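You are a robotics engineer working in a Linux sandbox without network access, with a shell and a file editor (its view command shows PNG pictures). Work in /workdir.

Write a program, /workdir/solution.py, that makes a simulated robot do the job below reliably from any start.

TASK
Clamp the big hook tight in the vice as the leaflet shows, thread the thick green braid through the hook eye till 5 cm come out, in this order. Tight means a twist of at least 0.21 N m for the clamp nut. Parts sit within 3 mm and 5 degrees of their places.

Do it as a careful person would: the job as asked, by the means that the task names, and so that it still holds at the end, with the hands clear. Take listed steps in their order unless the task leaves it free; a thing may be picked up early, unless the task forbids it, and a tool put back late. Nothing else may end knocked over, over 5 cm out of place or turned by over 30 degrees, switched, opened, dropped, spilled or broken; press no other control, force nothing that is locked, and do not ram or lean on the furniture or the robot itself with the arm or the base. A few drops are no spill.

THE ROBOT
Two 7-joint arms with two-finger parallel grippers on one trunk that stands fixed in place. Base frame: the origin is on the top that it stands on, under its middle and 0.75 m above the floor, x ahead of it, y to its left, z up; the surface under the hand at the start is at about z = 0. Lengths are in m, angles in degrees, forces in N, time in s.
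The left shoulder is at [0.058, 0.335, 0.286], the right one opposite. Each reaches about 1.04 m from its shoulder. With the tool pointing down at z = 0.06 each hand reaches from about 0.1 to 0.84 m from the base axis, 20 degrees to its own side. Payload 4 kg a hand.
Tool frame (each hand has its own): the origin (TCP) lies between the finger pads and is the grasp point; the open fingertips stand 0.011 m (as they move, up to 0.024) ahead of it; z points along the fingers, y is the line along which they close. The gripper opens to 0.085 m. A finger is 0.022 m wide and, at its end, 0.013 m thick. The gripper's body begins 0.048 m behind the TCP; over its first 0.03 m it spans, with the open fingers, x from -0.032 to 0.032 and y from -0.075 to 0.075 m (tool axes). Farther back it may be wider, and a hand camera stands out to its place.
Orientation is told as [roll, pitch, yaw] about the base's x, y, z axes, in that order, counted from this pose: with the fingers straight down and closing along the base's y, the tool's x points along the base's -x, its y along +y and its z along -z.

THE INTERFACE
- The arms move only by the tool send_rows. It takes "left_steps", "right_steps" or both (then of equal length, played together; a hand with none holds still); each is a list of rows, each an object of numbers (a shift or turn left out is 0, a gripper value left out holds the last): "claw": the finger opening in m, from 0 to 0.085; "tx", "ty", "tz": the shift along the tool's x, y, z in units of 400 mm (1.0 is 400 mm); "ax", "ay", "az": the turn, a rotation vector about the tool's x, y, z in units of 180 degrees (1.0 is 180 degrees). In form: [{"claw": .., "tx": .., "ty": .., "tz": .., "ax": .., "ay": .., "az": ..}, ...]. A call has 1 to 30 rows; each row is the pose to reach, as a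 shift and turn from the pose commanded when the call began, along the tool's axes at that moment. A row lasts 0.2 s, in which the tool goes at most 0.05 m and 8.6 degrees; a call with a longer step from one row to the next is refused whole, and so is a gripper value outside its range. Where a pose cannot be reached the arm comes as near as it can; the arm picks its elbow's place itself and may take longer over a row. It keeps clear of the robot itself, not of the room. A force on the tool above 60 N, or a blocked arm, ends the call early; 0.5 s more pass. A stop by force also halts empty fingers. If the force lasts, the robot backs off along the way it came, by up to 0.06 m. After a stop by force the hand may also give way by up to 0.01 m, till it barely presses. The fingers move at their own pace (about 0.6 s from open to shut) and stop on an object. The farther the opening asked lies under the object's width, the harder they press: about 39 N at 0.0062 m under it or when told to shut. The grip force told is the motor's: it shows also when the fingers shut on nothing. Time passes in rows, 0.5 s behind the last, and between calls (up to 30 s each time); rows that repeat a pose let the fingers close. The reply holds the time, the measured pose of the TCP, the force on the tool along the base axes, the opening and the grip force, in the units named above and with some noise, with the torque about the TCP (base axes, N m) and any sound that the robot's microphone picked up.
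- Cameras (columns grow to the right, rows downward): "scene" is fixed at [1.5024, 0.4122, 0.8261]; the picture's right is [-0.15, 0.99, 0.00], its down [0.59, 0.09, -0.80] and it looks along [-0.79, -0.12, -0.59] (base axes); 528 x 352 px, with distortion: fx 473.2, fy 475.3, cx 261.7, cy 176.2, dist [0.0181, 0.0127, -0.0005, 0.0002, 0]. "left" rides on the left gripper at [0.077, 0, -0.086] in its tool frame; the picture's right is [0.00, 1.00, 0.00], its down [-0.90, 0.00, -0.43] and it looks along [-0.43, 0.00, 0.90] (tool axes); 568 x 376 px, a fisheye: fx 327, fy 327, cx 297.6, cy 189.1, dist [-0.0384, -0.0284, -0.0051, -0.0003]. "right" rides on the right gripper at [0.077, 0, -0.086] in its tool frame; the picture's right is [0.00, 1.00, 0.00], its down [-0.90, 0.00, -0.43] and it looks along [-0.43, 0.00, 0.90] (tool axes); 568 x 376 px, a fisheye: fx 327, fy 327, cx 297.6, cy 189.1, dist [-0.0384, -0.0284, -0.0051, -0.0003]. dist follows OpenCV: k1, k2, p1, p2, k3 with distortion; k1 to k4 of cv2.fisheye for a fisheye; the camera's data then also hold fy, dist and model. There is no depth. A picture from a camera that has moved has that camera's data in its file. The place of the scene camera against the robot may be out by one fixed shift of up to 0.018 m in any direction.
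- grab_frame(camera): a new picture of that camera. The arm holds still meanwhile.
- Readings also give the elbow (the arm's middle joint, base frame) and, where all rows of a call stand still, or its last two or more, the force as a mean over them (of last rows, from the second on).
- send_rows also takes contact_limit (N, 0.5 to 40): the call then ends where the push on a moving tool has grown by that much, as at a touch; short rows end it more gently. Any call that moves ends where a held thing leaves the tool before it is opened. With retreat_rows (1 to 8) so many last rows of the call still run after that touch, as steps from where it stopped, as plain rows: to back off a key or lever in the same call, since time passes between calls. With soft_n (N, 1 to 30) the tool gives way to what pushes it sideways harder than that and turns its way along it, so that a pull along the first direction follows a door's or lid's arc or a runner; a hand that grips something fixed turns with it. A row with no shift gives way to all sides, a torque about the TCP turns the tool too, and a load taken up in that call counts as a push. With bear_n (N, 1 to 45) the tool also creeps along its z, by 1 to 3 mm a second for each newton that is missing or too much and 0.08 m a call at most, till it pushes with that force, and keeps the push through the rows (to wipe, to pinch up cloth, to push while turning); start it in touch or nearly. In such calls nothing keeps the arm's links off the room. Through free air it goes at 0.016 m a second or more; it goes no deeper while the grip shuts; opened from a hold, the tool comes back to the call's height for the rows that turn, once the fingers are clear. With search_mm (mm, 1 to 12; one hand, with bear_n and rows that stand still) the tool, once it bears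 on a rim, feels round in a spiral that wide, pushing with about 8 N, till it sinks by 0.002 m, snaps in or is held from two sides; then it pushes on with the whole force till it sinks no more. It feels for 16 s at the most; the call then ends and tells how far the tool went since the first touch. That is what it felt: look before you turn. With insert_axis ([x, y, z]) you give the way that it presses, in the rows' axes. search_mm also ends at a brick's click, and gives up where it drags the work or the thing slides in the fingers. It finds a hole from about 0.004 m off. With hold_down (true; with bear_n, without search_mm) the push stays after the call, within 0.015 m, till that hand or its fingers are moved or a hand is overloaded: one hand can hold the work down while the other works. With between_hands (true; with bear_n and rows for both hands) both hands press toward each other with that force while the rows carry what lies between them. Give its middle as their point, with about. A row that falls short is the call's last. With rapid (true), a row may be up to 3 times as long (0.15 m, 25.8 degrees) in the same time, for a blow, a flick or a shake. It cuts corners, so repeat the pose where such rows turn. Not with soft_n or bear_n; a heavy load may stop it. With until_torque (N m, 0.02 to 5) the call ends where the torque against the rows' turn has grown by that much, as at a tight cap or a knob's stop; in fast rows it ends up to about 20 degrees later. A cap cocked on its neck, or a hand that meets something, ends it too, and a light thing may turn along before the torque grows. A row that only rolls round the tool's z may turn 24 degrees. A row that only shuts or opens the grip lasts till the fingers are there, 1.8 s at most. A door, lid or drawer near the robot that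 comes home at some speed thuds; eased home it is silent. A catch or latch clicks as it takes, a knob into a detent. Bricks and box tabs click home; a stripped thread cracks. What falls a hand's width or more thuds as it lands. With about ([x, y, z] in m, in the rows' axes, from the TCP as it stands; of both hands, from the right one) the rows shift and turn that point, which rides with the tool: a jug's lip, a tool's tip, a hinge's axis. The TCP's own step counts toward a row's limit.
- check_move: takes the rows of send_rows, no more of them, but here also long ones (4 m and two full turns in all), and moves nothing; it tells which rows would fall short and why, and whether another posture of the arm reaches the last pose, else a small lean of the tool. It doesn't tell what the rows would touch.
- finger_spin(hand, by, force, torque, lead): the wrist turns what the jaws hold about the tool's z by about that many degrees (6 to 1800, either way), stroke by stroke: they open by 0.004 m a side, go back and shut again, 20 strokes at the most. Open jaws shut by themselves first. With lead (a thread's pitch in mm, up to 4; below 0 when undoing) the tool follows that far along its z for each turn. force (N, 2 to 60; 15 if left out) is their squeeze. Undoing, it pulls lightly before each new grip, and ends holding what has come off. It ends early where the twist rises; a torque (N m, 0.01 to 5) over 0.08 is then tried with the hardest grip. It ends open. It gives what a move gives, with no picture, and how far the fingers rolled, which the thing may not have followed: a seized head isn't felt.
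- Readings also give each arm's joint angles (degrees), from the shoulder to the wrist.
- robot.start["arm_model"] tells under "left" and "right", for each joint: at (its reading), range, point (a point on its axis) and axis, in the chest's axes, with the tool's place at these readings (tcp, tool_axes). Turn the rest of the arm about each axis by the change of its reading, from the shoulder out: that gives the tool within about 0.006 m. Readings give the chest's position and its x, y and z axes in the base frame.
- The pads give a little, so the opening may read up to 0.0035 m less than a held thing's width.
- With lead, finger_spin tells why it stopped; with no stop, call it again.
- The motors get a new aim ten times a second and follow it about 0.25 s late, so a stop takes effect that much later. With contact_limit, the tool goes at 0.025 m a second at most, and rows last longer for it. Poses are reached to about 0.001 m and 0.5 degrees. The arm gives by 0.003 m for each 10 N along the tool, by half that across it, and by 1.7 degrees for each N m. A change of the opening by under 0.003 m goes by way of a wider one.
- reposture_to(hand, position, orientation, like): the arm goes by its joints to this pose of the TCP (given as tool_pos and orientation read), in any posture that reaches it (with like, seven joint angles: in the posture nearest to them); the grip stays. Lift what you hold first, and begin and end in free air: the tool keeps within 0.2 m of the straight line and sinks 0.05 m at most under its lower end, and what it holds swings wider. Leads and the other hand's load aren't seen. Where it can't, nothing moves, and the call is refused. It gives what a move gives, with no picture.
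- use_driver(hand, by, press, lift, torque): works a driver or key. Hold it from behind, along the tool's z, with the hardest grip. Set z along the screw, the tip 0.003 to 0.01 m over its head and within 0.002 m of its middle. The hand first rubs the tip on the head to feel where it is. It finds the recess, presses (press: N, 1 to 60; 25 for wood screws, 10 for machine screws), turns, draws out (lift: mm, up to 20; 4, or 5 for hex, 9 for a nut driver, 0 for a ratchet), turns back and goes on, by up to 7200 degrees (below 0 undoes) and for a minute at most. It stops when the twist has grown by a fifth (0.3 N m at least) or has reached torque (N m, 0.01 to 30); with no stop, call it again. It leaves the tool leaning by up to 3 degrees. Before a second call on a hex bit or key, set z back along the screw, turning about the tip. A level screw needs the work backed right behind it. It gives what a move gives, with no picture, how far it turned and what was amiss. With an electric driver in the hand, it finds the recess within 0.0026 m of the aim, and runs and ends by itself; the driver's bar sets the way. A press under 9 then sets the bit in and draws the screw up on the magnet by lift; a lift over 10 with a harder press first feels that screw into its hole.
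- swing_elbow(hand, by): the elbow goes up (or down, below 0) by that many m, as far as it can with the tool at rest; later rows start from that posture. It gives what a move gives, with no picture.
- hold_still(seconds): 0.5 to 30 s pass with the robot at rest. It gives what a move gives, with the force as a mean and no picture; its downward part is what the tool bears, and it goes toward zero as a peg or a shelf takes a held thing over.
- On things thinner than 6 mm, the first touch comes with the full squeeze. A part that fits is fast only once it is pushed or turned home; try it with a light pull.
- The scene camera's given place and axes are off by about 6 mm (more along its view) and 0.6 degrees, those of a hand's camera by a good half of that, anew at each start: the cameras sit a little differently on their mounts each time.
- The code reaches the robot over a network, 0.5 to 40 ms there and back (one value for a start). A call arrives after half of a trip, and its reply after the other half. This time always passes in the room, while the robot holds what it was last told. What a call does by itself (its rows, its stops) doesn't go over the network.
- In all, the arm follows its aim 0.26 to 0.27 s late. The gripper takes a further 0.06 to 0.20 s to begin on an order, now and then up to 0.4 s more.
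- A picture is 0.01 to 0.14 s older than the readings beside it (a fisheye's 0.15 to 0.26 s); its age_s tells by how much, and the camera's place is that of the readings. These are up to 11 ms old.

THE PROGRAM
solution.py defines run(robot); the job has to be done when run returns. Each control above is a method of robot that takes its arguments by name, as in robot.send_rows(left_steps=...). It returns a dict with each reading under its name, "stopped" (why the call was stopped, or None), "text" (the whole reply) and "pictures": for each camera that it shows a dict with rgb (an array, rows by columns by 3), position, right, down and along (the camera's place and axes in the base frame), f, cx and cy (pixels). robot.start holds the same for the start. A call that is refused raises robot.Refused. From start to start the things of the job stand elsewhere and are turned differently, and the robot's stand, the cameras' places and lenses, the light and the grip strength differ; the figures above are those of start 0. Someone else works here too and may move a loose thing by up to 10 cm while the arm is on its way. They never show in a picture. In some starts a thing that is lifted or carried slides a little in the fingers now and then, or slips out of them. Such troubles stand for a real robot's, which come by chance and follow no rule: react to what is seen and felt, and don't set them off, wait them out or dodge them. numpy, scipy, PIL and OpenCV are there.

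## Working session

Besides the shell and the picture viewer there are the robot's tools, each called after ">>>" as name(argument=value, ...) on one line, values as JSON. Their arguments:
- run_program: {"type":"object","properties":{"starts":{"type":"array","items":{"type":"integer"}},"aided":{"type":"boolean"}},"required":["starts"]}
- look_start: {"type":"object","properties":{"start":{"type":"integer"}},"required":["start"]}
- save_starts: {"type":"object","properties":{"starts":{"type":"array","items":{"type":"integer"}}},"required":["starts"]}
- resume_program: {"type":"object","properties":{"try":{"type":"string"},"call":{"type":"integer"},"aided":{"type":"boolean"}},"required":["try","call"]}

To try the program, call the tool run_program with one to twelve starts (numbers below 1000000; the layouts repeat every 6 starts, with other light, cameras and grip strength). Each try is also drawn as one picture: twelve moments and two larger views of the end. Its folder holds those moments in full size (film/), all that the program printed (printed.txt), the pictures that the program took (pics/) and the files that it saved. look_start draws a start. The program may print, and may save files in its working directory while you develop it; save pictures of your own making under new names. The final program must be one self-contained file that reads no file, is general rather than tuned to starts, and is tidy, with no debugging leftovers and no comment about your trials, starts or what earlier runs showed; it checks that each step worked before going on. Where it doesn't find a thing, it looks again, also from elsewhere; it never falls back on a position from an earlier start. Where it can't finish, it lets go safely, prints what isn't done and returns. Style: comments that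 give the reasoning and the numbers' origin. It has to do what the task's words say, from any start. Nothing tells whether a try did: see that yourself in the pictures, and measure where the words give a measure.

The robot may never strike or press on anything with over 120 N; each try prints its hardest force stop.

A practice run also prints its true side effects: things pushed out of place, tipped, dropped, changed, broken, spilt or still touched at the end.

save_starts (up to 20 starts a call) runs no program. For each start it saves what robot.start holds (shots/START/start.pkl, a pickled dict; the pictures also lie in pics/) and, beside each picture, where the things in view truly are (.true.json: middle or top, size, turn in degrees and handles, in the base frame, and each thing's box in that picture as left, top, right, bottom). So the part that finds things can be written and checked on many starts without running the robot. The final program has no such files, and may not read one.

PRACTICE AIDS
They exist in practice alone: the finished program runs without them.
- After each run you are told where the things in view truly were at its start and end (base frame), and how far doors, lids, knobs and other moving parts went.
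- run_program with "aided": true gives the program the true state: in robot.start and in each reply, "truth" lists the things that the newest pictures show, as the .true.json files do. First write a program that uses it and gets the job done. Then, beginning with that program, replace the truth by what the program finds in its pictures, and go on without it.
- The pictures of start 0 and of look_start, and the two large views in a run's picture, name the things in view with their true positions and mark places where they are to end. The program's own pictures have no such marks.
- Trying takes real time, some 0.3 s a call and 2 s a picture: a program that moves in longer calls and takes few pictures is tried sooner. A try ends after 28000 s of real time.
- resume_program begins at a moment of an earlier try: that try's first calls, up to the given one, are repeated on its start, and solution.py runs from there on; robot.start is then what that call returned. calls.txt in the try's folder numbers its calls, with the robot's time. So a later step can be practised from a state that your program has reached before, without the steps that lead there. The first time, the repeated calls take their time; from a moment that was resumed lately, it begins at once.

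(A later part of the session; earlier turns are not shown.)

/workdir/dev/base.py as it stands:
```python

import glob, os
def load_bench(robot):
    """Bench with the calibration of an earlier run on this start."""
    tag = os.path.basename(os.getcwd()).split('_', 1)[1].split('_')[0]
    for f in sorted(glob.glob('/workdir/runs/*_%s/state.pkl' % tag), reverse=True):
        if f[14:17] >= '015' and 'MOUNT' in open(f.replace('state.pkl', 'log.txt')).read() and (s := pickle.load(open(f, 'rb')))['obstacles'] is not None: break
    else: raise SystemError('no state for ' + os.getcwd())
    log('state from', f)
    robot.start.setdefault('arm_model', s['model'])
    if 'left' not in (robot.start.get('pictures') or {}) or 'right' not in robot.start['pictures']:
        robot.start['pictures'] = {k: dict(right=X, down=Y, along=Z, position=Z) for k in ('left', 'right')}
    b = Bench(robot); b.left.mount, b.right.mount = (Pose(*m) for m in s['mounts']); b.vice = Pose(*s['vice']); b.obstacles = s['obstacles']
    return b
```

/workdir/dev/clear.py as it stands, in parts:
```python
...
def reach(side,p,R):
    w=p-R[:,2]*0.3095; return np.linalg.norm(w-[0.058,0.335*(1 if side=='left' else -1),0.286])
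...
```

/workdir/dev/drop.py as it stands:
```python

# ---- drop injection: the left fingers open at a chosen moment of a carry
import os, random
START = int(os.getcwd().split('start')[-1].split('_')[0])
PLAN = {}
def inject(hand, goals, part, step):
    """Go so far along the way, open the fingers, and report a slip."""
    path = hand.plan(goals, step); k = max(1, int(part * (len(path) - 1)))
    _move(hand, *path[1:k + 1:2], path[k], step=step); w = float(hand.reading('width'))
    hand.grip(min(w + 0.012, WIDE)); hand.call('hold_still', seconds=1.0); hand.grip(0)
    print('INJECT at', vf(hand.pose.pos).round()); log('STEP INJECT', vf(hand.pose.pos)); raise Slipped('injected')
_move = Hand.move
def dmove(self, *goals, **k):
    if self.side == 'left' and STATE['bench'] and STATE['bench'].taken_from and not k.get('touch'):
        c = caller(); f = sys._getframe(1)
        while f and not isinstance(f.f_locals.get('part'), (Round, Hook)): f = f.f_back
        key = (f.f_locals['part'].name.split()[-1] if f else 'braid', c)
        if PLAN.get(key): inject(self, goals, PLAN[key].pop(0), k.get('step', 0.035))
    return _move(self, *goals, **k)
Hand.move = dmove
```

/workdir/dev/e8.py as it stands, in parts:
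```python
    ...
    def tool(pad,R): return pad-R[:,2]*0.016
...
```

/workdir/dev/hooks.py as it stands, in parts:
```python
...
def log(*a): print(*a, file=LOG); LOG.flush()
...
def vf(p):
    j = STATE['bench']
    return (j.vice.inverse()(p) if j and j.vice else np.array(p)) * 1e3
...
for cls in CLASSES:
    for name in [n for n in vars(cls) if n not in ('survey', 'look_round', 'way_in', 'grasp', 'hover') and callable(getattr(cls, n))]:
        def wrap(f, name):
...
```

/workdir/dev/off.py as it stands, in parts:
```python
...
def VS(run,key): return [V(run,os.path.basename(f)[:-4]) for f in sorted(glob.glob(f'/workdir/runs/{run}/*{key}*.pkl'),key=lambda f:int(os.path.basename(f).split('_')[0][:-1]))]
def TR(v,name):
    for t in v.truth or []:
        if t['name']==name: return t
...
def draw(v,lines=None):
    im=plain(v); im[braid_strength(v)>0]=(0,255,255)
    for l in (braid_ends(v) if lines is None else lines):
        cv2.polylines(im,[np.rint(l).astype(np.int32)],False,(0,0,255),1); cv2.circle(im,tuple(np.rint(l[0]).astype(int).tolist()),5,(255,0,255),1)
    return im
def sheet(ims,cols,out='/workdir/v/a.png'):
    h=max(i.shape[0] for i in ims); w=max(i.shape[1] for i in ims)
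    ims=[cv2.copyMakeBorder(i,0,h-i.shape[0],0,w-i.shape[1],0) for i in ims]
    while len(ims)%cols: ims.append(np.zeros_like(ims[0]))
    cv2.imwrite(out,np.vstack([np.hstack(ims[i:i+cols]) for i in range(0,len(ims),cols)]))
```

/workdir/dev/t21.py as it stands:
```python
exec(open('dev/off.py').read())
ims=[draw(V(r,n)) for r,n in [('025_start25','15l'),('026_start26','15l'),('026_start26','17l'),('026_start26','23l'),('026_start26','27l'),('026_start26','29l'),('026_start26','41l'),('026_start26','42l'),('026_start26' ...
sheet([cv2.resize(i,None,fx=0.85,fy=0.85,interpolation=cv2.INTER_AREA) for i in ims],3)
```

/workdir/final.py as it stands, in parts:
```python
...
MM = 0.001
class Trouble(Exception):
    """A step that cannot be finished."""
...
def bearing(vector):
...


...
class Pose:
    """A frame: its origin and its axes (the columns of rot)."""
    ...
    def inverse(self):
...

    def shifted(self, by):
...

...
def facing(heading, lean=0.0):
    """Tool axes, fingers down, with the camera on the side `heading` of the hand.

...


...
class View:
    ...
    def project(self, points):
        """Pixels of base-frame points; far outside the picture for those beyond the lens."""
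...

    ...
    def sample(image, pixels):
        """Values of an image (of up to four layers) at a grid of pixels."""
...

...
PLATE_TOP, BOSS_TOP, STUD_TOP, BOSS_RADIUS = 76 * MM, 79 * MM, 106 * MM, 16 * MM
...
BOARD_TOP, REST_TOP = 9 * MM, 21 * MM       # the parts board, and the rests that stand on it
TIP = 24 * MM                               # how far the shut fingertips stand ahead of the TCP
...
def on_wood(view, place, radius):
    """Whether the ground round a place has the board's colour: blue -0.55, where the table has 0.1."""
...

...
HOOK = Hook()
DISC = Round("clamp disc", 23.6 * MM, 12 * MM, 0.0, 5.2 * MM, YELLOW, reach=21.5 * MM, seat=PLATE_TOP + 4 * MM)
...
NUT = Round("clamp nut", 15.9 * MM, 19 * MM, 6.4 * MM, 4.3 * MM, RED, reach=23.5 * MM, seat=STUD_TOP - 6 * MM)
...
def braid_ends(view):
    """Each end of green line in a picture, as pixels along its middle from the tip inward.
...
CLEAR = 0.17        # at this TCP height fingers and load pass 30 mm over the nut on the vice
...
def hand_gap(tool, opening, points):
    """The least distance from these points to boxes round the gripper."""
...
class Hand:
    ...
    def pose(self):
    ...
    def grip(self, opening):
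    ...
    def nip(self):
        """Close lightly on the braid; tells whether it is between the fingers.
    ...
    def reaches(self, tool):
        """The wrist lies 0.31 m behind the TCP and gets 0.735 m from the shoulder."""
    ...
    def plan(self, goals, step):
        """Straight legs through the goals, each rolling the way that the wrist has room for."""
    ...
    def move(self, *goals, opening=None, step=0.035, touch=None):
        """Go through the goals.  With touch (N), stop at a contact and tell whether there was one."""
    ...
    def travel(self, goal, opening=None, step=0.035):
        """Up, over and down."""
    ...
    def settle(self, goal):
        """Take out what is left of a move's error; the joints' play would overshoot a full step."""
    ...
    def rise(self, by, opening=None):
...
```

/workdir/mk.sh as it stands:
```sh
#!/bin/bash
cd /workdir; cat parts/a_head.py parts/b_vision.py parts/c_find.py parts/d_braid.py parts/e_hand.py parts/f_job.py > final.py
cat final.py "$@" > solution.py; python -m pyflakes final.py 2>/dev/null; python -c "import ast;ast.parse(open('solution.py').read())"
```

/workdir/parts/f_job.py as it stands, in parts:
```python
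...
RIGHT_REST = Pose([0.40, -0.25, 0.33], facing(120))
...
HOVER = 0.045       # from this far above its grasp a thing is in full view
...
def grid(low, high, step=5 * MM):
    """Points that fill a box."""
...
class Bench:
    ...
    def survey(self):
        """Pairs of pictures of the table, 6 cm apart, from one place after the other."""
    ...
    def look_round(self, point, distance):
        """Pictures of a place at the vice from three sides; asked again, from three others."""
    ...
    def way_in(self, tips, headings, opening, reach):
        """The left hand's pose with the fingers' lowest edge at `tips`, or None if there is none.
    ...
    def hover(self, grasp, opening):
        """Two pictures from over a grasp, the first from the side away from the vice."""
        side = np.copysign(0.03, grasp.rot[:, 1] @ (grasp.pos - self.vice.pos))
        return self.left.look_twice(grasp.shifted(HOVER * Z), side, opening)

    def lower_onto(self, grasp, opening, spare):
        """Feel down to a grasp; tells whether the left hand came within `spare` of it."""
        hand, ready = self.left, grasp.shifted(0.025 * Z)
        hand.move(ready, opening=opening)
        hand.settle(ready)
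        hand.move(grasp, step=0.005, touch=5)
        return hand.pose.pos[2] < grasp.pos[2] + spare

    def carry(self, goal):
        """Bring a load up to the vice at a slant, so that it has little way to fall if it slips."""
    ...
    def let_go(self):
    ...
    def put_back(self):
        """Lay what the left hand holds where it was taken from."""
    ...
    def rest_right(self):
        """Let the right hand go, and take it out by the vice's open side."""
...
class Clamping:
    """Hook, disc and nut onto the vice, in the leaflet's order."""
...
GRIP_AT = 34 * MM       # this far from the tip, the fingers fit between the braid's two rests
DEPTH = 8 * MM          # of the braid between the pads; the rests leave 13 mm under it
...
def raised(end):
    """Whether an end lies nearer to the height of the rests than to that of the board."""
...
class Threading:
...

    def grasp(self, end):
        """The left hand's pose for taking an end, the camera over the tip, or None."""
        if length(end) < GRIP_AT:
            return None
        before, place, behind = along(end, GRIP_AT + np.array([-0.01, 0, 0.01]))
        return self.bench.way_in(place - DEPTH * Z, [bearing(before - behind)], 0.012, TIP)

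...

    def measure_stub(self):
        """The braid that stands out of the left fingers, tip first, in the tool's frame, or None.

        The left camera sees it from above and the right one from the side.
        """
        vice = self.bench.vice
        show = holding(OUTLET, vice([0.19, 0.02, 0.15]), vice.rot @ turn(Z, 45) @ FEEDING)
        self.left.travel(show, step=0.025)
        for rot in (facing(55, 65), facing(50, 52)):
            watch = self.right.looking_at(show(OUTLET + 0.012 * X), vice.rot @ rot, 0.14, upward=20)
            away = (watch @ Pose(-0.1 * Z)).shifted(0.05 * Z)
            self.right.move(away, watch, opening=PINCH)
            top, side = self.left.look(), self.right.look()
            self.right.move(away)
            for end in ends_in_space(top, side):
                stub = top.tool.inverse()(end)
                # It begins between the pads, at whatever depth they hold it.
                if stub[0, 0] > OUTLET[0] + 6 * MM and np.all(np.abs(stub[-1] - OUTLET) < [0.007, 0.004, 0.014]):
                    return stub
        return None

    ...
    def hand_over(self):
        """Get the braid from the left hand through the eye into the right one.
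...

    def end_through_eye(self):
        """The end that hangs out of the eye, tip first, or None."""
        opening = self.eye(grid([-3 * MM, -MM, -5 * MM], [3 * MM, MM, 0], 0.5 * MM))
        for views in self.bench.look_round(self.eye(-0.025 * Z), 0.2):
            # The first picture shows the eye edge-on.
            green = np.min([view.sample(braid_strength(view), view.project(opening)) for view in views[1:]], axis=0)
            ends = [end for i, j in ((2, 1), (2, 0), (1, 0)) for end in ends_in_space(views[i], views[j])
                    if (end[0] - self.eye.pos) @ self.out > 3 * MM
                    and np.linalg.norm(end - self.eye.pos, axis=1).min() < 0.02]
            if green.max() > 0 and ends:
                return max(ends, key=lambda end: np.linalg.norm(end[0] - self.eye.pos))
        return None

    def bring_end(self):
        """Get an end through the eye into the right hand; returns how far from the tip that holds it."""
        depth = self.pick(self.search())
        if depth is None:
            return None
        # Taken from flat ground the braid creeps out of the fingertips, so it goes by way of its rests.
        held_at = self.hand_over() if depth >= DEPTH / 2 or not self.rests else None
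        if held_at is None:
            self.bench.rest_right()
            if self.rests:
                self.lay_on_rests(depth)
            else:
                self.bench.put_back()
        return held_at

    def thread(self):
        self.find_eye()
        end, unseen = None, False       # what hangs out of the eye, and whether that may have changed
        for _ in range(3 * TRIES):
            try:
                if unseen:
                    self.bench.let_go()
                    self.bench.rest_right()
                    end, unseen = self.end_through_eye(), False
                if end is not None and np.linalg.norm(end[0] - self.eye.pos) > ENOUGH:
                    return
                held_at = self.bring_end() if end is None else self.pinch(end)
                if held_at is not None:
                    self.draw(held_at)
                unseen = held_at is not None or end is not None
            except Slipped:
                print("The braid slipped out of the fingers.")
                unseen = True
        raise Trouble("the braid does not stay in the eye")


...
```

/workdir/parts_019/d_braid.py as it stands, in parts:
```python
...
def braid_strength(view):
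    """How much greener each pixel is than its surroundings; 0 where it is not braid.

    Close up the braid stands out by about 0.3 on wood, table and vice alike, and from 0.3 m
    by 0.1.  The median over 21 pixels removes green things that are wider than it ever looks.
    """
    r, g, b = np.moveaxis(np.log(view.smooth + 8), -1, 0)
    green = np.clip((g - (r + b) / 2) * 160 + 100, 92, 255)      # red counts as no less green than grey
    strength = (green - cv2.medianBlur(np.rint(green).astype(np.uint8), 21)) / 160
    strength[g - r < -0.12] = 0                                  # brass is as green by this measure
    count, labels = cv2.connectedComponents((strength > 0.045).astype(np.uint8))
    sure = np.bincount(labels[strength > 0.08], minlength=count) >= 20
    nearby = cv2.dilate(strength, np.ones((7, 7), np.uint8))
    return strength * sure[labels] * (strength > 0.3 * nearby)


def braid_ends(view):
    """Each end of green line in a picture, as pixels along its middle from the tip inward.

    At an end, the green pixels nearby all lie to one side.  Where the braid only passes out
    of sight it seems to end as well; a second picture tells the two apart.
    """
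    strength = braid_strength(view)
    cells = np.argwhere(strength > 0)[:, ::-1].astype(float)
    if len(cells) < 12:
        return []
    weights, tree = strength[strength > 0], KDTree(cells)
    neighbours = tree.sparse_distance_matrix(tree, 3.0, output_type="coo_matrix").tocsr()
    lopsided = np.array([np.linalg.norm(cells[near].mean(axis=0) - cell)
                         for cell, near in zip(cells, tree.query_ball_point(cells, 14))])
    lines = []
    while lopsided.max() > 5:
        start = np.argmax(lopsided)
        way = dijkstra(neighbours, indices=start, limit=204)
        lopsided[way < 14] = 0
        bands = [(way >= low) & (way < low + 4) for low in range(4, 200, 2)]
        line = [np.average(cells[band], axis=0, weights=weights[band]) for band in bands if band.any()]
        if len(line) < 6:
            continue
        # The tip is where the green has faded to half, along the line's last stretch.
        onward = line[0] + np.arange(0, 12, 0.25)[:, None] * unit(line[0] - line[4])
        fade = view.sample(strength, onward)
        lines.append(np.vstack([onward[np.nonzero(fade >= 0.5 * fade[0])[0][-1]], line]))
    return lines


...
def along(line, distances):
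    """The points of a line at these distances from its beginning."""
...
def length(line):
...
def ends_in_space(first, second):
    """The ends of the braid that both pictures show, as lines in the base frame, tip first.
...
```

View /workdir/v/a.png

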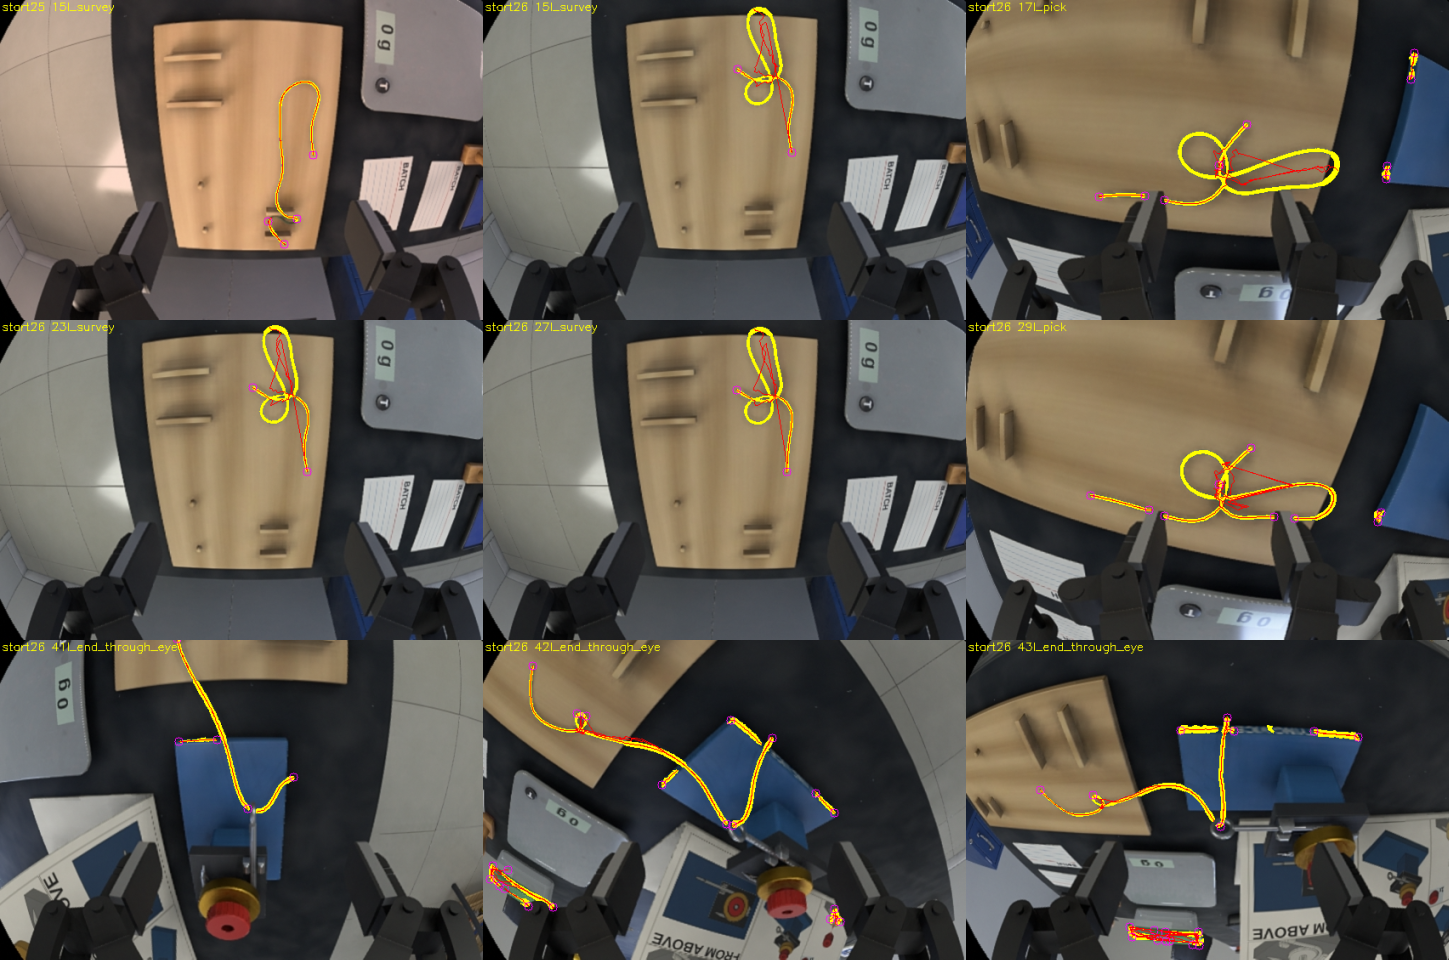

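```bash
cd /workdir; python - <<'E'
p='parts/d_braid.py'; s=open(p).read()
s=s.replace('''        bands = [(way >= low) & (way < low + 4) for low in range(4, 200, 2)]
        line = [np.average(cells[band], axis=0, weights=weights[band]) for band in bands if band.any()]
        if len(line) < 6:
''','''        line = []
        for low in range(4, 200, 2):
            band = (way >= low) & (way < low + 4)
            # The braid is 10 pixels wide at the most; a band that spreads farther has come to a crossing.
            if not band.any() or np.ptp(cells[band], axis=0).max() > 14:
                break
            line.append(np.average(cells[band], axis=0, weights=weights[band]))
        if len(line) < 6:
''')
open(p,'w').write(s)
E
cat > dev/t22.py <<'E'
exec(open('dev/off.py').read())
runs=[os.path.basename(d) for d in sorted(glob.glob('runs/02[1-9]_*')+glob.glob('runs/015_*'))]
def support(end,views):
    return np.mean(np.min([v.sample(cv2.dilate(braid_strength(v),np.ones((3,3),np.uint8)),v.project(end))>0 for v in views],axis=0))
for r in runs:
    vs=VS(r,'end_through')
    for k in range(0,len(vs)-2,3):
        views=vs[k:k+3]; eye=views[0].eye; out=-eye.rot[:,1]; T=TR(views[0],'thick green braid'); c=eye.inverse()(np.array(T['corners'][:-1])) if T else None
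        ends=[end for i,j in ((2,1),(2,0),(1,0)) for end in ends_in_space(views[i],views[j]) if (end[0]-eye.pos)@out>3*MM and np.linalg.norm(end-eye.pos,axis=1).min()<0.02]
        print(r,k,None if c is None else (c[np.argmin(c[:,1])]*1e3).round(),[((eye.inverse()(e[0])*1e3).round().astype(int).tolist(),round(length(e)*1e3),round(float(support(e,views)),2)) for e in ends])
E
python dev/t22.py; python dev/t21.py
```

```text
015_start24 0 [ -0. -37. -71.] [([2, -4, 3], 78, 0.96)]
015_start27 0 [ -1. -36. -74.] [([-1, -37, -73], 78, 1.0)]
015_start28 0 [ -1. -36. -77.] [([0, -37, -77], 80, 1.0)]
021_start25 0 [ -1. -36. -76.] [([-1, -37, -78], 82, 1.0)]
021_start26 0 [  0. -38. -72.] [([1, -40, -72], 89, 1.0), ([5, -5, 5], 88, 0.98)]
021_start29 0 [  0. -38. -72.] [([10, -8, 6], 124, 0.02)]
021_start30 0 [  1. -38. -75.] []
021_start33 0 [  2. -38. -72.] [([3, -38, -73], 81, 1.0)]
021_start34 0 [  1. -38. -73.] [([4, -4, 5], 78, 0.96), ([3, -39, -74], 80, 1.0)]
024_start30 0 [  2.  19. -63.] []
024_start30 3 [  2.  19. -63.] []
024_start30 6 [ -5. -34. -70.] [([-6, -34, -72], 74, 1.0)]
025_start25 0 [345.  64. -59.] []
025_start25 3 [345.  64. -59.] []
026_start26 0 [ 83.  51. -69.] []
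026_start26 3 [ 83.  51. -69.] []
026_start26 6 [ -4. -35. -76.] [([-5, -36, -77], 81, 1.0)]
```

```bash
cd /workdir; cat > dev/t23.py <<'E'
exec(open('dev/off.py').read())
ims=[]
for r in ('021_start30','021_start29','015_start24'):
    for v in VS(r,'end_through')[:3]:
        c=v.project(v.eye([0,-0.02,-0.05])).astype(int); a=np.maximum(c-[75,60],0)
        im=v.rgb[a[1]:a[1]+120,a[0]:a[0]+150,::-1].copy(); d=draw(v)[a[1]:a[1]+120,a[0]:a[0]+150]
        ims.append(np.hstack([cv2.resize(x,None,fx=1.6,fy=1.6,interpolation=cv2.INTER_CUBIC) for x in (cv2.convertScaleAbs(im,alpha=1.5),d)]))
    s=braid_strength(v); r_,g_,b_=np.moveaxis(np.log(v.smooth+8),-1,0)
    T=np.array(TR(v,'thick green braid')['corners'][:-1]); tip=T[np.argmin(v.eye.inverse()(T)[:,1])]
    m=(s>0); wall=v.project(v.vice(grid([-0.03,-0.0475,0.002],[0.06,-0.0474,0.01],0.001))).round().astype(int); W=np.zeros_like(m); W[wall[:,1],wall[:,0]]=1
    l=max(braid_ends(v),key=lambda l:-np.linalg.norm(l-v.project(v.eye([0,-0.01,-0.03])),axis=1).min()); p=v.project(v.eye([0,-0.012,-0.03])).round().astype(int); B=np.zeros_like(m); B[p[1]-15:p[1]+15,p[0]-15:p[0]+15]=1
    for n,M in (('wall',m&W),('braid on blue',m&B)):
        if M.any(): print(r,n,M.sum(),'s',np.percentile(s[M],[50,90]),'g-r',np.percentile((g_-r_)[M],[10,50,90]),'g-b',np.percentile((g_-b_)[M],[10,50,90]),'rgb',np.median(v.smooth[M],axis=0))
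sheet(ims,3)
E
python dev/t23.py
```

```text
021_start30 braid on blue 165 s [0.27 0.37] g-r [0.61 0.7  0.82] g-b [-0.26 -0.09  0.01] rgb [30.76 69.99 78.68]
021_start29 braid on blue 162 s [0.27 0.36] g-r [0.49 0.59 0.67] g-b [-0.08  0.08  0.18] rgb [53.43 99.16 93.17]
015_start24 braid on blue 140 s [0.24 0.35] g-r [0.54 0.64 0.77] g-b [-0.24 -0.1   0.02] rgb [32.49 70.19 78.02]
```

View /workdir/v/a.png

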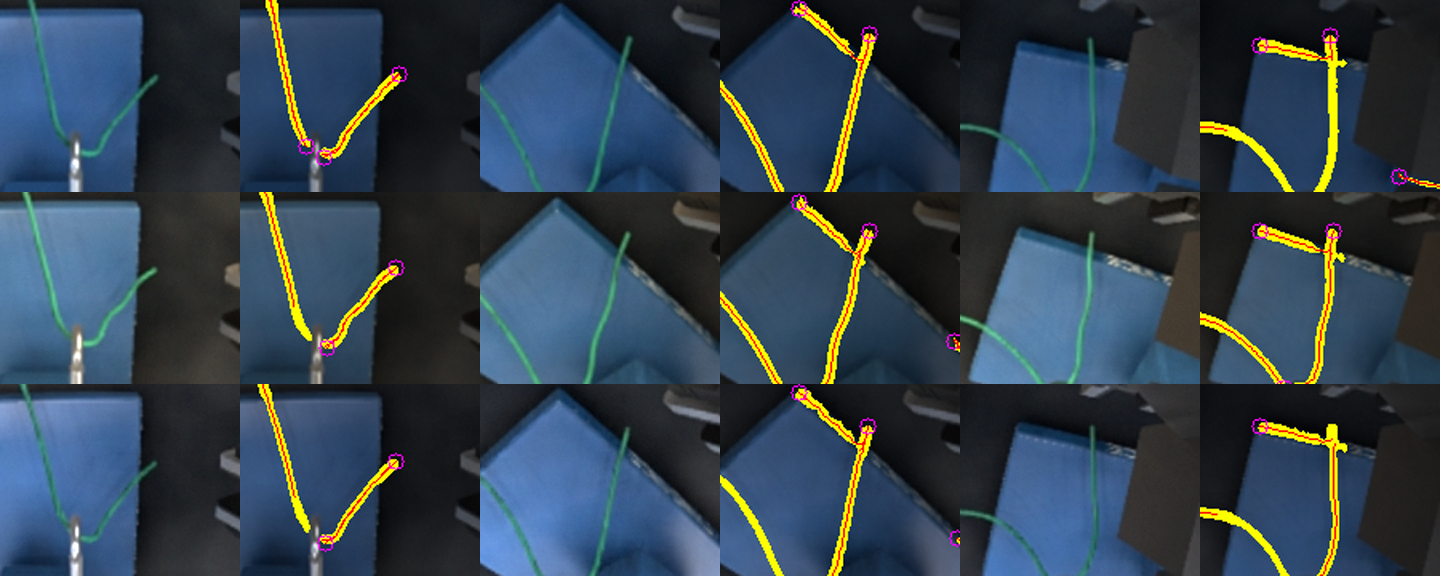

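```bash
cd /workdir; cat > dev/t24.py <<'E'
exec(open('dev/off.py').read())
for r in ('021_start30','021_start29','015_start24','021_start33','021_start34','021_start25','021_start26','015_start27','015_start28'):
    v=VS(r,'end_through')[2]; r_,g_,b_=np.moveaxis(np.log(v.smooth+8),-1,0); s=braid_strength(v)
    wall=v.project(v.vice(grid([0.09,-0.0475,0.003],[0.105,-0.0474,0.009],0.001))); br=v.project(v.eye(grid([-0.012,-0.022,-0.045],[0.012,-0.0219,-0.03],0.0003))); k=v.sample(s,br)>0.8*v.sample(s,br).max()
    print(r,'wall s',np.percentile(v.sample(s,wall),[50,90]),'g-b',np.percentile(v.sample(g_-b_,wall),[10,50,90]),'| braid',np.median(v.sample(s,br)[k]).round(2),'g-b',np.median(v.sample(g_-b_,br)[k]).round(2))
E
python dev/t24.py
```

```text
021_start30 wall s [0.13 0.15] g-b [-0.46 -0.44 -0.41] | braid 0.3 g-b -0.02
021_start29 wall s [0.11 0.13] g-b [-0.27 -0.26 -0.23] | braid 0.31 g-b 0.14
015_start24 wall s [0.15 0.18] g-b [-0.42 -0.4  -0.37] | braid 0.28 g-b -0.03
021_start33 wall s [0.14 0.17] g-b [-0.4  -0.38 -0.35] | braid 0.34 g-b 0.05
021_start34 wall s [0.08 0.1 ] g-b [-0.39 -0.36 -0.33] | braid 0.27 g-b 0.04
021_start25 wall s [0.11 0.14] g-b [-0.35 -0.33 -0.31] | braid 0.34 g-b 0.06
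021_start26 wall s [0.13 0.16] g-b [-0.41 -0.38 -0.35] | braid 0.33 g-b 0.04
015_start27 wall s [0.11 0.14] g-b [-0.3  -0.28 -0.24] | braid 0.28 g-b 0.05
015_start28 wall s [0.11 0.14] g-b [-0.38 -0.36 -0.34] | braid 0.31 g-b 0.04
```

```bash
cd /workdir; python - <<'E'
p='parts/d_braid.py'; s=open(p).read()
s=s.replace('''    strength[g - r < -0.12] = 0                                  # brass is as green by this measure
''','''    # Brass is green by this measure too, but redder; so is the vice's wall, but bluer.
    strength[(g - r < -0.12) | (g - b < -0.2)] = 0
''')
open(p,'w').write(s)
E
python dev/t22.py
cat > dev/t25.py <<'E'
exec(open('dev/off.py').read())
def br(e,P): return ((P.inverse()(e[0])*1e3).round().astype(int).tolist(),round(length(e)*1e3), round(float(along(e,0.016)[2]*1e3)))
for r in ('024_start30','025_start25','026_start26'):
    vs=sorted(VS(r,'survey')+VS(r,'_pick'),key=lambda v:int(v.name.split()[1].split('_')[0][:-1]))
    for a,b in zip(vs[::2],vs[1::2]):
        if 'pick' in a.name: a,b=b,a
        c=a.vice.inverse()(np.array(TR(a,'thick green braid')['corners'][:-1]))*1e3
        print(a.name,c[[0,-1]].round().astype(int).tolist(),[br(e,a.vice) for e in ends_in_space(a,b) if -0.02<e[0,2]<0.04])
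for r in ('021_start25','021_start26','021_start29','021_start30','021_start33','021_start34','024_start30'):
    vs=VS(r,'measure_stub')
    for a,b in zip(vs[::2],vs[1::2]): print(a.name,[(br(e,a.tool)[:2],(a.tool.inverse()(e[-1])*1e3).round()) for e in ends_in_space(a,b) if np.linalg.norm(e[0]-a.tool.pos)<0.06])
E
python dev/t25.py
```

```text
015_start24 0 [ -0. -37. -71.] [([-1, -37, -75], 88, 0.96), ([0, -38, -73], 91, 0.98), ([2, -5, 4], 86, 0.96), ([1, -38, -71], 80, 1.0)]
015_start27 0 [ -1. -36. -74.] [([-1, -37, -73], 178, 0.51), ([-1, -37, -74], 121, 0.78), ([-1, -37, -73], 78, 1.0)]
015_start28 0 [ -1. -36. -77.] [([-1, -36, -79], 175, 0.52), ([-1, -37, -78], 126, 0.75), ([0, -37, -77], 82, 1.0)]
021_start25 0 [ -1. -36. -76.] [([0, -38, -75], 178, 0.56), ([0, -37, -77], 123, 0.78), ([-1, -37, -78], 82, 1.0)]
021_start26 0 [  0. -38. -72.] [([1, -39, -74], 86, 0.95), ([1, -40, -72], 90, 1.0), ([5, -5, 5], 89, 0.98), ([2, -40, -70], 77, 1.0)]
021_start29 0 [  0. -38. -72.] [([1, -38, -75], 85, 0.96), ([10, -8, 6], 124, 0.02), ([1, -38, -75], 90, 1.0), ([1, -38, -73], 78, 1.0)]
021_start30 0 [  1. -38. -75.] [([1, -39, -76], 173, 0.53), ([1, -39, -76], 126, 0.76), ([1, -39, -76], 84, 1.0)]
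021_start33 0 [  2. -38. -72.] [([4, -39, -72], 85, 0.95), ([3, -39, -73], 89, 1.0), ([3, -38, -73], 80, 1.0)]
021_start34 0 [  1. -38. -73.] [([3, -39, -73], 86, 0.93), ([3, -39, -73], 89, 0.98), ([4, -5, 5], 89, 0.96), ([3, -39, -74], 81, 1.0)]
024_start30 0 [  2.  19. -63.] []
024_start30 3 [  2.  19. -63.] []
024_start30 6 [ -5. -34. -70.] [([-6, -34, -73], 73, 1.0), ([-6, -35, -72], 73, 1.0), ([-5, -35, -71], 79, 1.0)]
025_start25 0 [345.  64. -59.] []
025_start25 3 [345.  64. -59.] []
026_start26 0 [ 83.  51. -69.] []
026_start26 3 [ 83.  51. -69.] []
026_start26 6 [ -4. -35. -76.] [([-5, -36, -77], 86, 0.94), ([-4, -36, -77], 86, 1.0), ([-4, -36, -77], 81, 1.0)]
start30 04l_survey [[196, 80, 10], [432, 38, 21]] [([431, 38, 23], 219, 23), ([306, 83, 13], 191, 11)]
start30 07l_pick [[196, 80, 10], [432, 38, 21]] [([433, 38, 23], 165, 22), ([308, 84, 9], 96, 10)]
start30 16l_survey [[309, 84, 10], [79, 0, 15]] [([309, 84, 9], 126, 11)]
start30 19l_pick [[309, 84, 10], [79, 0, 15]] [([309, 83, 9], 86, 9), ([239, 53, 27], 103, 38)]
start30 20l_survey [[433, 42, 21], [45, 48, 1]] [([433, 41, 21], 221, 21)]
start30 23l_pick [[433, 42, 21], [45, 48, 1]] [([434, 42, 23], 65, 23), ([203, 53, 14], 214, 12)]
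start25 04l_survey [[440, 51, 21], [206, 41, 10]] [([435, 50, 26], 217, 23), ([313, 87, 10], 191, 11)]
start25 07l_pick [[440, 51, 21], [206, 41, 10]] [([213, 79, 18], 106, 11), ([316, 87, 12], 104, 11), ([440, 51, 23], 146, 23)]
start25 14l_survey [[232, 83, 10], [421, 45, 19]] [([434, 58, 27], 43, 21), ([313, 87, 10], 199, 12), ([405, 37, 13], 36, 18)]
start26 04l_survey [[437, 46, 21], [203, 32, 10]] [([435, 46, 24], 213, 21), ([310, 81, 8], 145, 9)]
start26 07l_pick [[437, 46, 21], [203, 32, 10]] [([220, 79, 19], 91, 12), ([437, 46, 22], 145, 22), ([310, 81, 10], 89, 11)]
start26 14l_survey [[310, 81, 10], [160, 32, 10]] [([217, 19, 14], 22, 13), ([309, 80, 13], 93, 11)]
start26 17l_pick [[310, 81, 10], [160, 32, 10]] [([311, 81, 10], 35, 2), ([217, 20, 11], 20, 14)]
start26 22l_survey [[310, 81, 10], [160, 32, 10]] [([217, 20, 11], 21, 13), ([309, 80, 11], 92, 10)]
start26 25l_pick [[310, 81, 10], [160, 32, 10]] [([310, 81, 9], 81, 9)]
start26 26l_survey [[311, 76, 10], [160, 32, 10]] [([219, 19, 11], 21, 11), ([311, 76, 10], 93, 10)]
start26 29l_pick [[311, 76, 10], [160, 32, 10]] [([311, 76, 10], 44, 8), ([218, 19, 10], 20, 12)]
start26 30l_survey [[311, 76, 10], [160, 32, 10]] [([219, 20, 9], 20, 10), ([310, 76, 11], 92, 10)]
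start26 33l_pick [[311, 76, 10], [160, 32, 10]] [([311, 76, 10], 86, 11)]
start26 34l_survey [[181, 57, 10], [436, 47, 22]] [([436, 46, 22], 192, 22), ([258, 15, 11], 33, 14)]
start26 37l_pick [[181, 57, 10], [436, 47, 22]] [([436, 47, 22], 147, 23), ([220, 63, 11], 33, 12), ([230, 12, -10], 28, -12)]
start25 50l_measure_stub [(([-17, 0, 17], 24), array([-21.,   1.,  41.])), (([33, -2, 19], 24), array([10., -0., 17.]))]
start26 50l_measure_stub [(([-17, 0, 15], 14), array([-19.,  -0.,  29.])), (([34, -2, 18], 24), array([11.,  0., 15.])), (([5, -13, 19], 33), array([ 22., -39.,  29.]))]
start29 50l_measure_stub [(([5, -14, 18], 29), array([ 23., -35.,  26.])), (([34, -2, 16], 24), array([10., -0., 14.]))]
start30 50l_measure_stub [(([10, 0, 16], 24), array([33., -1., 19.])), (([33, -1, 19], 23), array([10.,  0., 16.])), (([6, -10, 19], 27), array([ 30., -20.,  26.])), (([-15, 2, 18], 19), array([-18.,   2.,  37.]))]
start33 53l_measure_stub [(([32, -3, 20], 22), array([11., -0., 16.])), (([5, -14, 20], 20), array([ 15., -30.,  26.])), (([-17, 1, 19], 86), array([-12.,   1.,  86.]))]
start34 50l_measure_stub [(([10, 0, 14], 22), array([32., -2., 17.])), (([33, -2, 17], 22), array([11.,  0., 15.])), (([-16, 0, 16], 16), array([-19.,   0.,  32.])), (([7, -12, 18], 30), array([ 21., -36.,  28.]))]
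start30 08l_measure_stub [(([11, 0, 15], 23), array([33., -1., 18.])), (([7, -11, 18], 27), array([ 30., -22.,  26.])), (([34, -1, 18], 24), array([11.,  0., 15.]))]
start30 24l_measure_stub [(([33, -2, 26], 24), array([11.,  0., 17.]))]
```

```bash
cd /workdir; python - <<'E'
p='parts/f_job.py'; s=open(p).read()
a=s.index('    def grasp(self, end):'); b=s.index('    def measure_stub(self):')
s=s[:a]+'''    def grip_at(self, end):
        """How far from its tip an end is taken.  One that has to go onto the rests first needs no stub."""
        return GRIP_AT if not self.rests or (raised(end) and length(end) > GRIP_AT + 0.015) else 0.014

    def grasp(self, end):
        """The left hand's pose for taking an end, the camera over the tip, or None."""
        if length(end) < self.grip_at(end) + 0.005:
            return None
        before, place, behind = along(end, self.grip_at(end) + np.array([-0.01, 0, 0.01]))
        return self.bench.way_in(place - DEPTH * Z, [bearing(before - behind)], 0.012, TIP)

    def search(self):
        """An end of the braid that can be taken: a raised one first, else the one tried least."""
        def rank(end):
            tries = sum(np.linalg.norm(end[0] - tip) < 0.02 for tip in self.tried)
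            return tries - 3 * (raised(end) and self.grip_at(end) == GRIP_AT), -length(end)

        for views in self.bench.survey():
            # An end is taken from the board, or from as low as the table: never from another thing's top.
            ends = [end for end in ends_in_space(*views) if self.grasp(end)
                    and -0.012 < end[0, 2] < (0.035 if on_wood(views[1], end[0], 0.012) else 0.016)]
            if ends:
                return min(ends, key=rank)
        raise Trouble("no end of the braid can be got at")

    def note_rests(self, end):
        """An end that is raised when the braid is first seen lies on its rests."""
        if not self.tried and raised(end) and self.grip_at(end) == GRIP_AT:
            self.rests = Pose([*along(end, GRIP_AT)[:2], REST_TOP + MM], self.grasp(end).rot)

    def pick(self, seen):
        """Take an end with the left hand.

        Returns where in the tool's frame the braid's point at GRIP_AT then is, or None.
        """
        self.note_rests(seen)
        # Half open, the fingers do not hide the braid.
        first, second = self.bench.hover(self.grasp(seen), 0.05)
        end = max((end for end in ends_in_space(second, first)
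                   if np.linalg.norm(end[0] - seen[0]) < 0.02 and self.grasp(end)), key=length, default=None)
        if end is not None:
            self.note_rests(end)
        self.tried.append(seen[0])
        if end is None or not self.bench.lower_onto(self.grasp(end), 0.012, spare=DEPTH + 5 * MM):
            self.left.rise(HOVER)
            return None
        level = min(self.left.pose.inverse()(along(end, self.grip_at(end)))[2], TIP - MM)
        # The fingertips' very edge holds only under the full squeeze.
        if level > TIP - DEPTH / 2 or not self.left.nip():
            self.left.grip(0)
        self.bench.taken_from = self.left.pose
        return np.array([self.grip_at(end) - GRIP_AT, 0, level])

    def lay_on_rests(self, held):
        """Drag the end onto its rests from behind, so that the braid trails straight, and let go."""
        hand, goal = self.left, self.rests @ Pose(-held)
        behind, over = (goal @ Pose(-back * X - 0.018 * Z) for back in (0.09, 0))
        up = hand.pose.shifted(max(behind.pos[2] - hand.pose.pos[2], 0) * Z)
        # The less of the braid hangs from the fingers the better, so they stay low if the vice allows it.
        if all(hand_gap(pose, 0, self.bench.obstacles) > 0.015 for pose in hand.plan([up, behind], 0.02)):
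            hand.move(up, behind, step=0.02)
        else:
            hand.travel(behind, step=0.025)
        hand.move(over, step=0.015)
        hand.move(goal, step=0.005, touch=4)
        self.bench.let_go()

'''+s[b:]
a=s.index('    def end_through_eye(self):'); b=s.index('    def thread(self):')
s=s[:a]+'''    def end_through_eye(self):
        """The end that hangs out of the eye, tip first, or None."""
        opening = self.eye(grid([-3 * MM, -MM, -5 * MM], [3 * MM, MM, 0], 0.5 * MM))
        for views in self.bench.look_round(self.eye(-0.025 * Z), 0.2):
            maps = [cv2.dilate(braid_strength(view), np.ones((3, 3), np.uint8)) for view in views]

            def green(points):
                return np.array([view.sample(chart, view.project(points)) > 0 for view, chart in zip(views, maps)])

            ends = [end[(end - self.eye.pos) @ self.out > 0] for i, j in ((2, 1), (2, 0), (1, 0))
                    for end in ends_in_space(views[i], views[j]) if (end[0] - self.eye.pos) @ self.out > 3 * MM]
            # Two pictures may agree on a line by chance, but not three.
            ends = [end for end in ends if np.linalg.norm(end - self.eye.pos, axis=1).min() < 0.02
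                    and green(end).all(axis=0).mean() > 0.8]
            # The first picture shows the eye edge-on, the others show whether the braid is inside it.
            if ends and green(opening)[1:].all(axis=0).any():
                return max(ends, key=lambda end: np.linalg.norm(end[0] - self.eye.pos))
        return None

    def bring_end(self):
        """Get an end through the eye into the right hand; returns how far from the tip that holds it."""
        held = self.pick(self.search())
        if held is None:
            return None
        # Taken from flat ground the braid creeps out of the fingertips, so it goes by way of its rests.
        ready = held[0] == 0 and held[2] <= TIP - DEPTH / 2
        from_tip = self.hand_over() if ready or not self.rests else None
        if from_tip is None:
            self.bench.rest_right()
            if self.rests:
                self.lay_on_rests(held)
            else:
                self.bench.put_back()
        return from_tip

'''+s[b:]
s=s.replace('held_at','from_tip')
s=s.replace('''        """Two pictures from over a grasp, the first from the side away from the vice."""
        side = np.copysign(0.03, grasp.rot[:, 1] @ (grasp.pos - self.vice.pos))
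''','''        """Two pictures from over a grasp, the first from the side away from the vice if that is in reach."""
        side = np.copysign(0.03, grasp.rot[:, 1] @ (grasp.pos - self.vice.pos))
        if not self.left.reaches(grasp.shifted((CLEAR - grasp.pos[2]) * Z) @ Pose(side * Y)):
            side = -side
''')
open(p,'w').write(s)
E
sed -i "s/'way_in', 'grasp', 'hover')/'way_in', 'grasp', 'hover', 'grip_at', 'note_rests')/" dev/hooks.py; ./mk.sh dev/hooks.py
grep -l "left the tool" runs/*/log.txt; for f in $(grep -l "left the tool" runs/01[345]*/log.txt); do echo $f; grep -B2 -m1 "left the tool" $f | cut -c1-330; done
```

```text
runs/014_start21/log.txt
runs/015_start25/log.txt
runs/015_start28/log.txt
runs/014_start21/log.txt
  #99 pick l send_r 129.2 [321.29 -62.69  30.5 ] [  0.1   0.  179.8] F [-0.4 -0.2  0.2] T [-0.01  0.    0.01] w 0.0479 31.0 q7 -5.5  
STEP pick clamp disc -> Pose[-0.03  0.11 21.96] yaw -0.1 #99
  #100 put l send_r 131.2 [320.38 -63.61 160.  ] [  0.1   0.3 179.8] F [ 0.9 -0.1  2.1] T [0.   0.04 0.  ] w 0.0 24.9 q7 -3.8 stopped in row 7 (left hand): the held thing left the tool; the commanded pose is now the measured one 
runs/015_start25/log.txt
  #430 pick l send_r 770.0 [195.37 111.35  32.6 ] [   1.     0.  -122.9] F [ 0.  -5.1 31.3] T [-0.43 -0.18 -0.02] w 0.013 1.9 q7 -34.7  
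  #431 pick l send_r 770.9 [196.43 108.16  31.5 ] [   0.9    0.3 -122.9] F [ 5.7 -9.1 41.3] T [-0.53 -0.27  0.03] w 0.0144 6.9 q7 -35.2  
  #432 pick l send_r 772.0 [196.92 109.51  33.6 ] [   0.8    0.3 -123.1] F [-1.2  0.4  7.4] T [-0.11 -0.03 -0.02] w 0.0124 0.1 q7 -35.1 row 1 (left hand): the held thing left the tool; the commanded pose is now  
runs/015_start28/log.txt
  #108 pick l send_r 139.1 [330.61 -57.86  31.7 ] [  -0.3   -0.3 -179.3] F [1.  0.3 0.1] T [0.04 0.   0.02] w 0.0476 38.0 q7 -5.5  
STEP pick clamp disc -> Pose[ 0.28  0.   21.96] yaw 0.0 #108
  #109 carry l send_r 141.2 [247.32 -42.69 102.3 ] [  -0.2   -0.1 -179.4] F [-0.9 -0.7  0.7] T [ 0.08 -0.01  0.01] w 0.0004 30.4 q7 -11.9 row 8 (left hand): the held thing left the tool; the commanded pose is now  
```

```bash
cd /workdir; python - <<'E'
p='parts/f_job.py'; s=open(p).read()
s=s.replace('''        hand.move(ready, opening=opening)
        hand.settle(ready)
        hand.move(grasp, step=0.005, touch=5)
''','''        if not hand.move(ready, opening=opening, step=0.005, touch=5):
            hand.settle(ready)
            hand.move(grasp, step=0.005, touch=5)
''')
open(p,'w').write(s)
E
cat > dev/x5.py <<'E'
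def _run(robot):
    b = load_bench(robot); c = Clamping(b); L = b.left; rnd = random.Random(START)
    b.right.rise(0.07); b.right.move(RIGHT_REST); L.rise(0.06); L.move(b.vice @ Pose([0.3, 0.05, 0.3], facing(180)))
    def tr(part):
        t = STATE['truth'].get(part.name); return t and (vf(t['centre']).round().astype(int).tolist(), 'tilt', t['tilt'], 'yaw', t['yaw'])
    for part in (NUT, HOOK, DISC):
        for k in range(3):
            try:
                pose = c.search(part); a = tr(part); held = c.pick(part, pose); print(part.name, a, 'picked' if held else 'NOT PICKED')
            except Trouble as e: print(part.name, tr(part), e); break
            if not held: continue
            if k == 2: b.put_back(); break
            PLAN[(part.name.split()[-1], 'carry')] = [rnd.uniform(0.25, 0.65)]
            try: b.carry((b.vice @ part.seat).shifted((STUD_TOP + 0.014 - part.seat.pos[2]) * Z) @ held.inverse())
            except Slipped: b.let_go()
E
sed -i "s/print('INJECT at', vf(hand.pose.pos).round()); /print(' drop', vf(hand.pose.pos).round(), end=' '); /" dev/drop.py
./mk.sh dev/hooks.py dev/base.py dev/drop.py dev/x5.py
```

```text
(no output)
```

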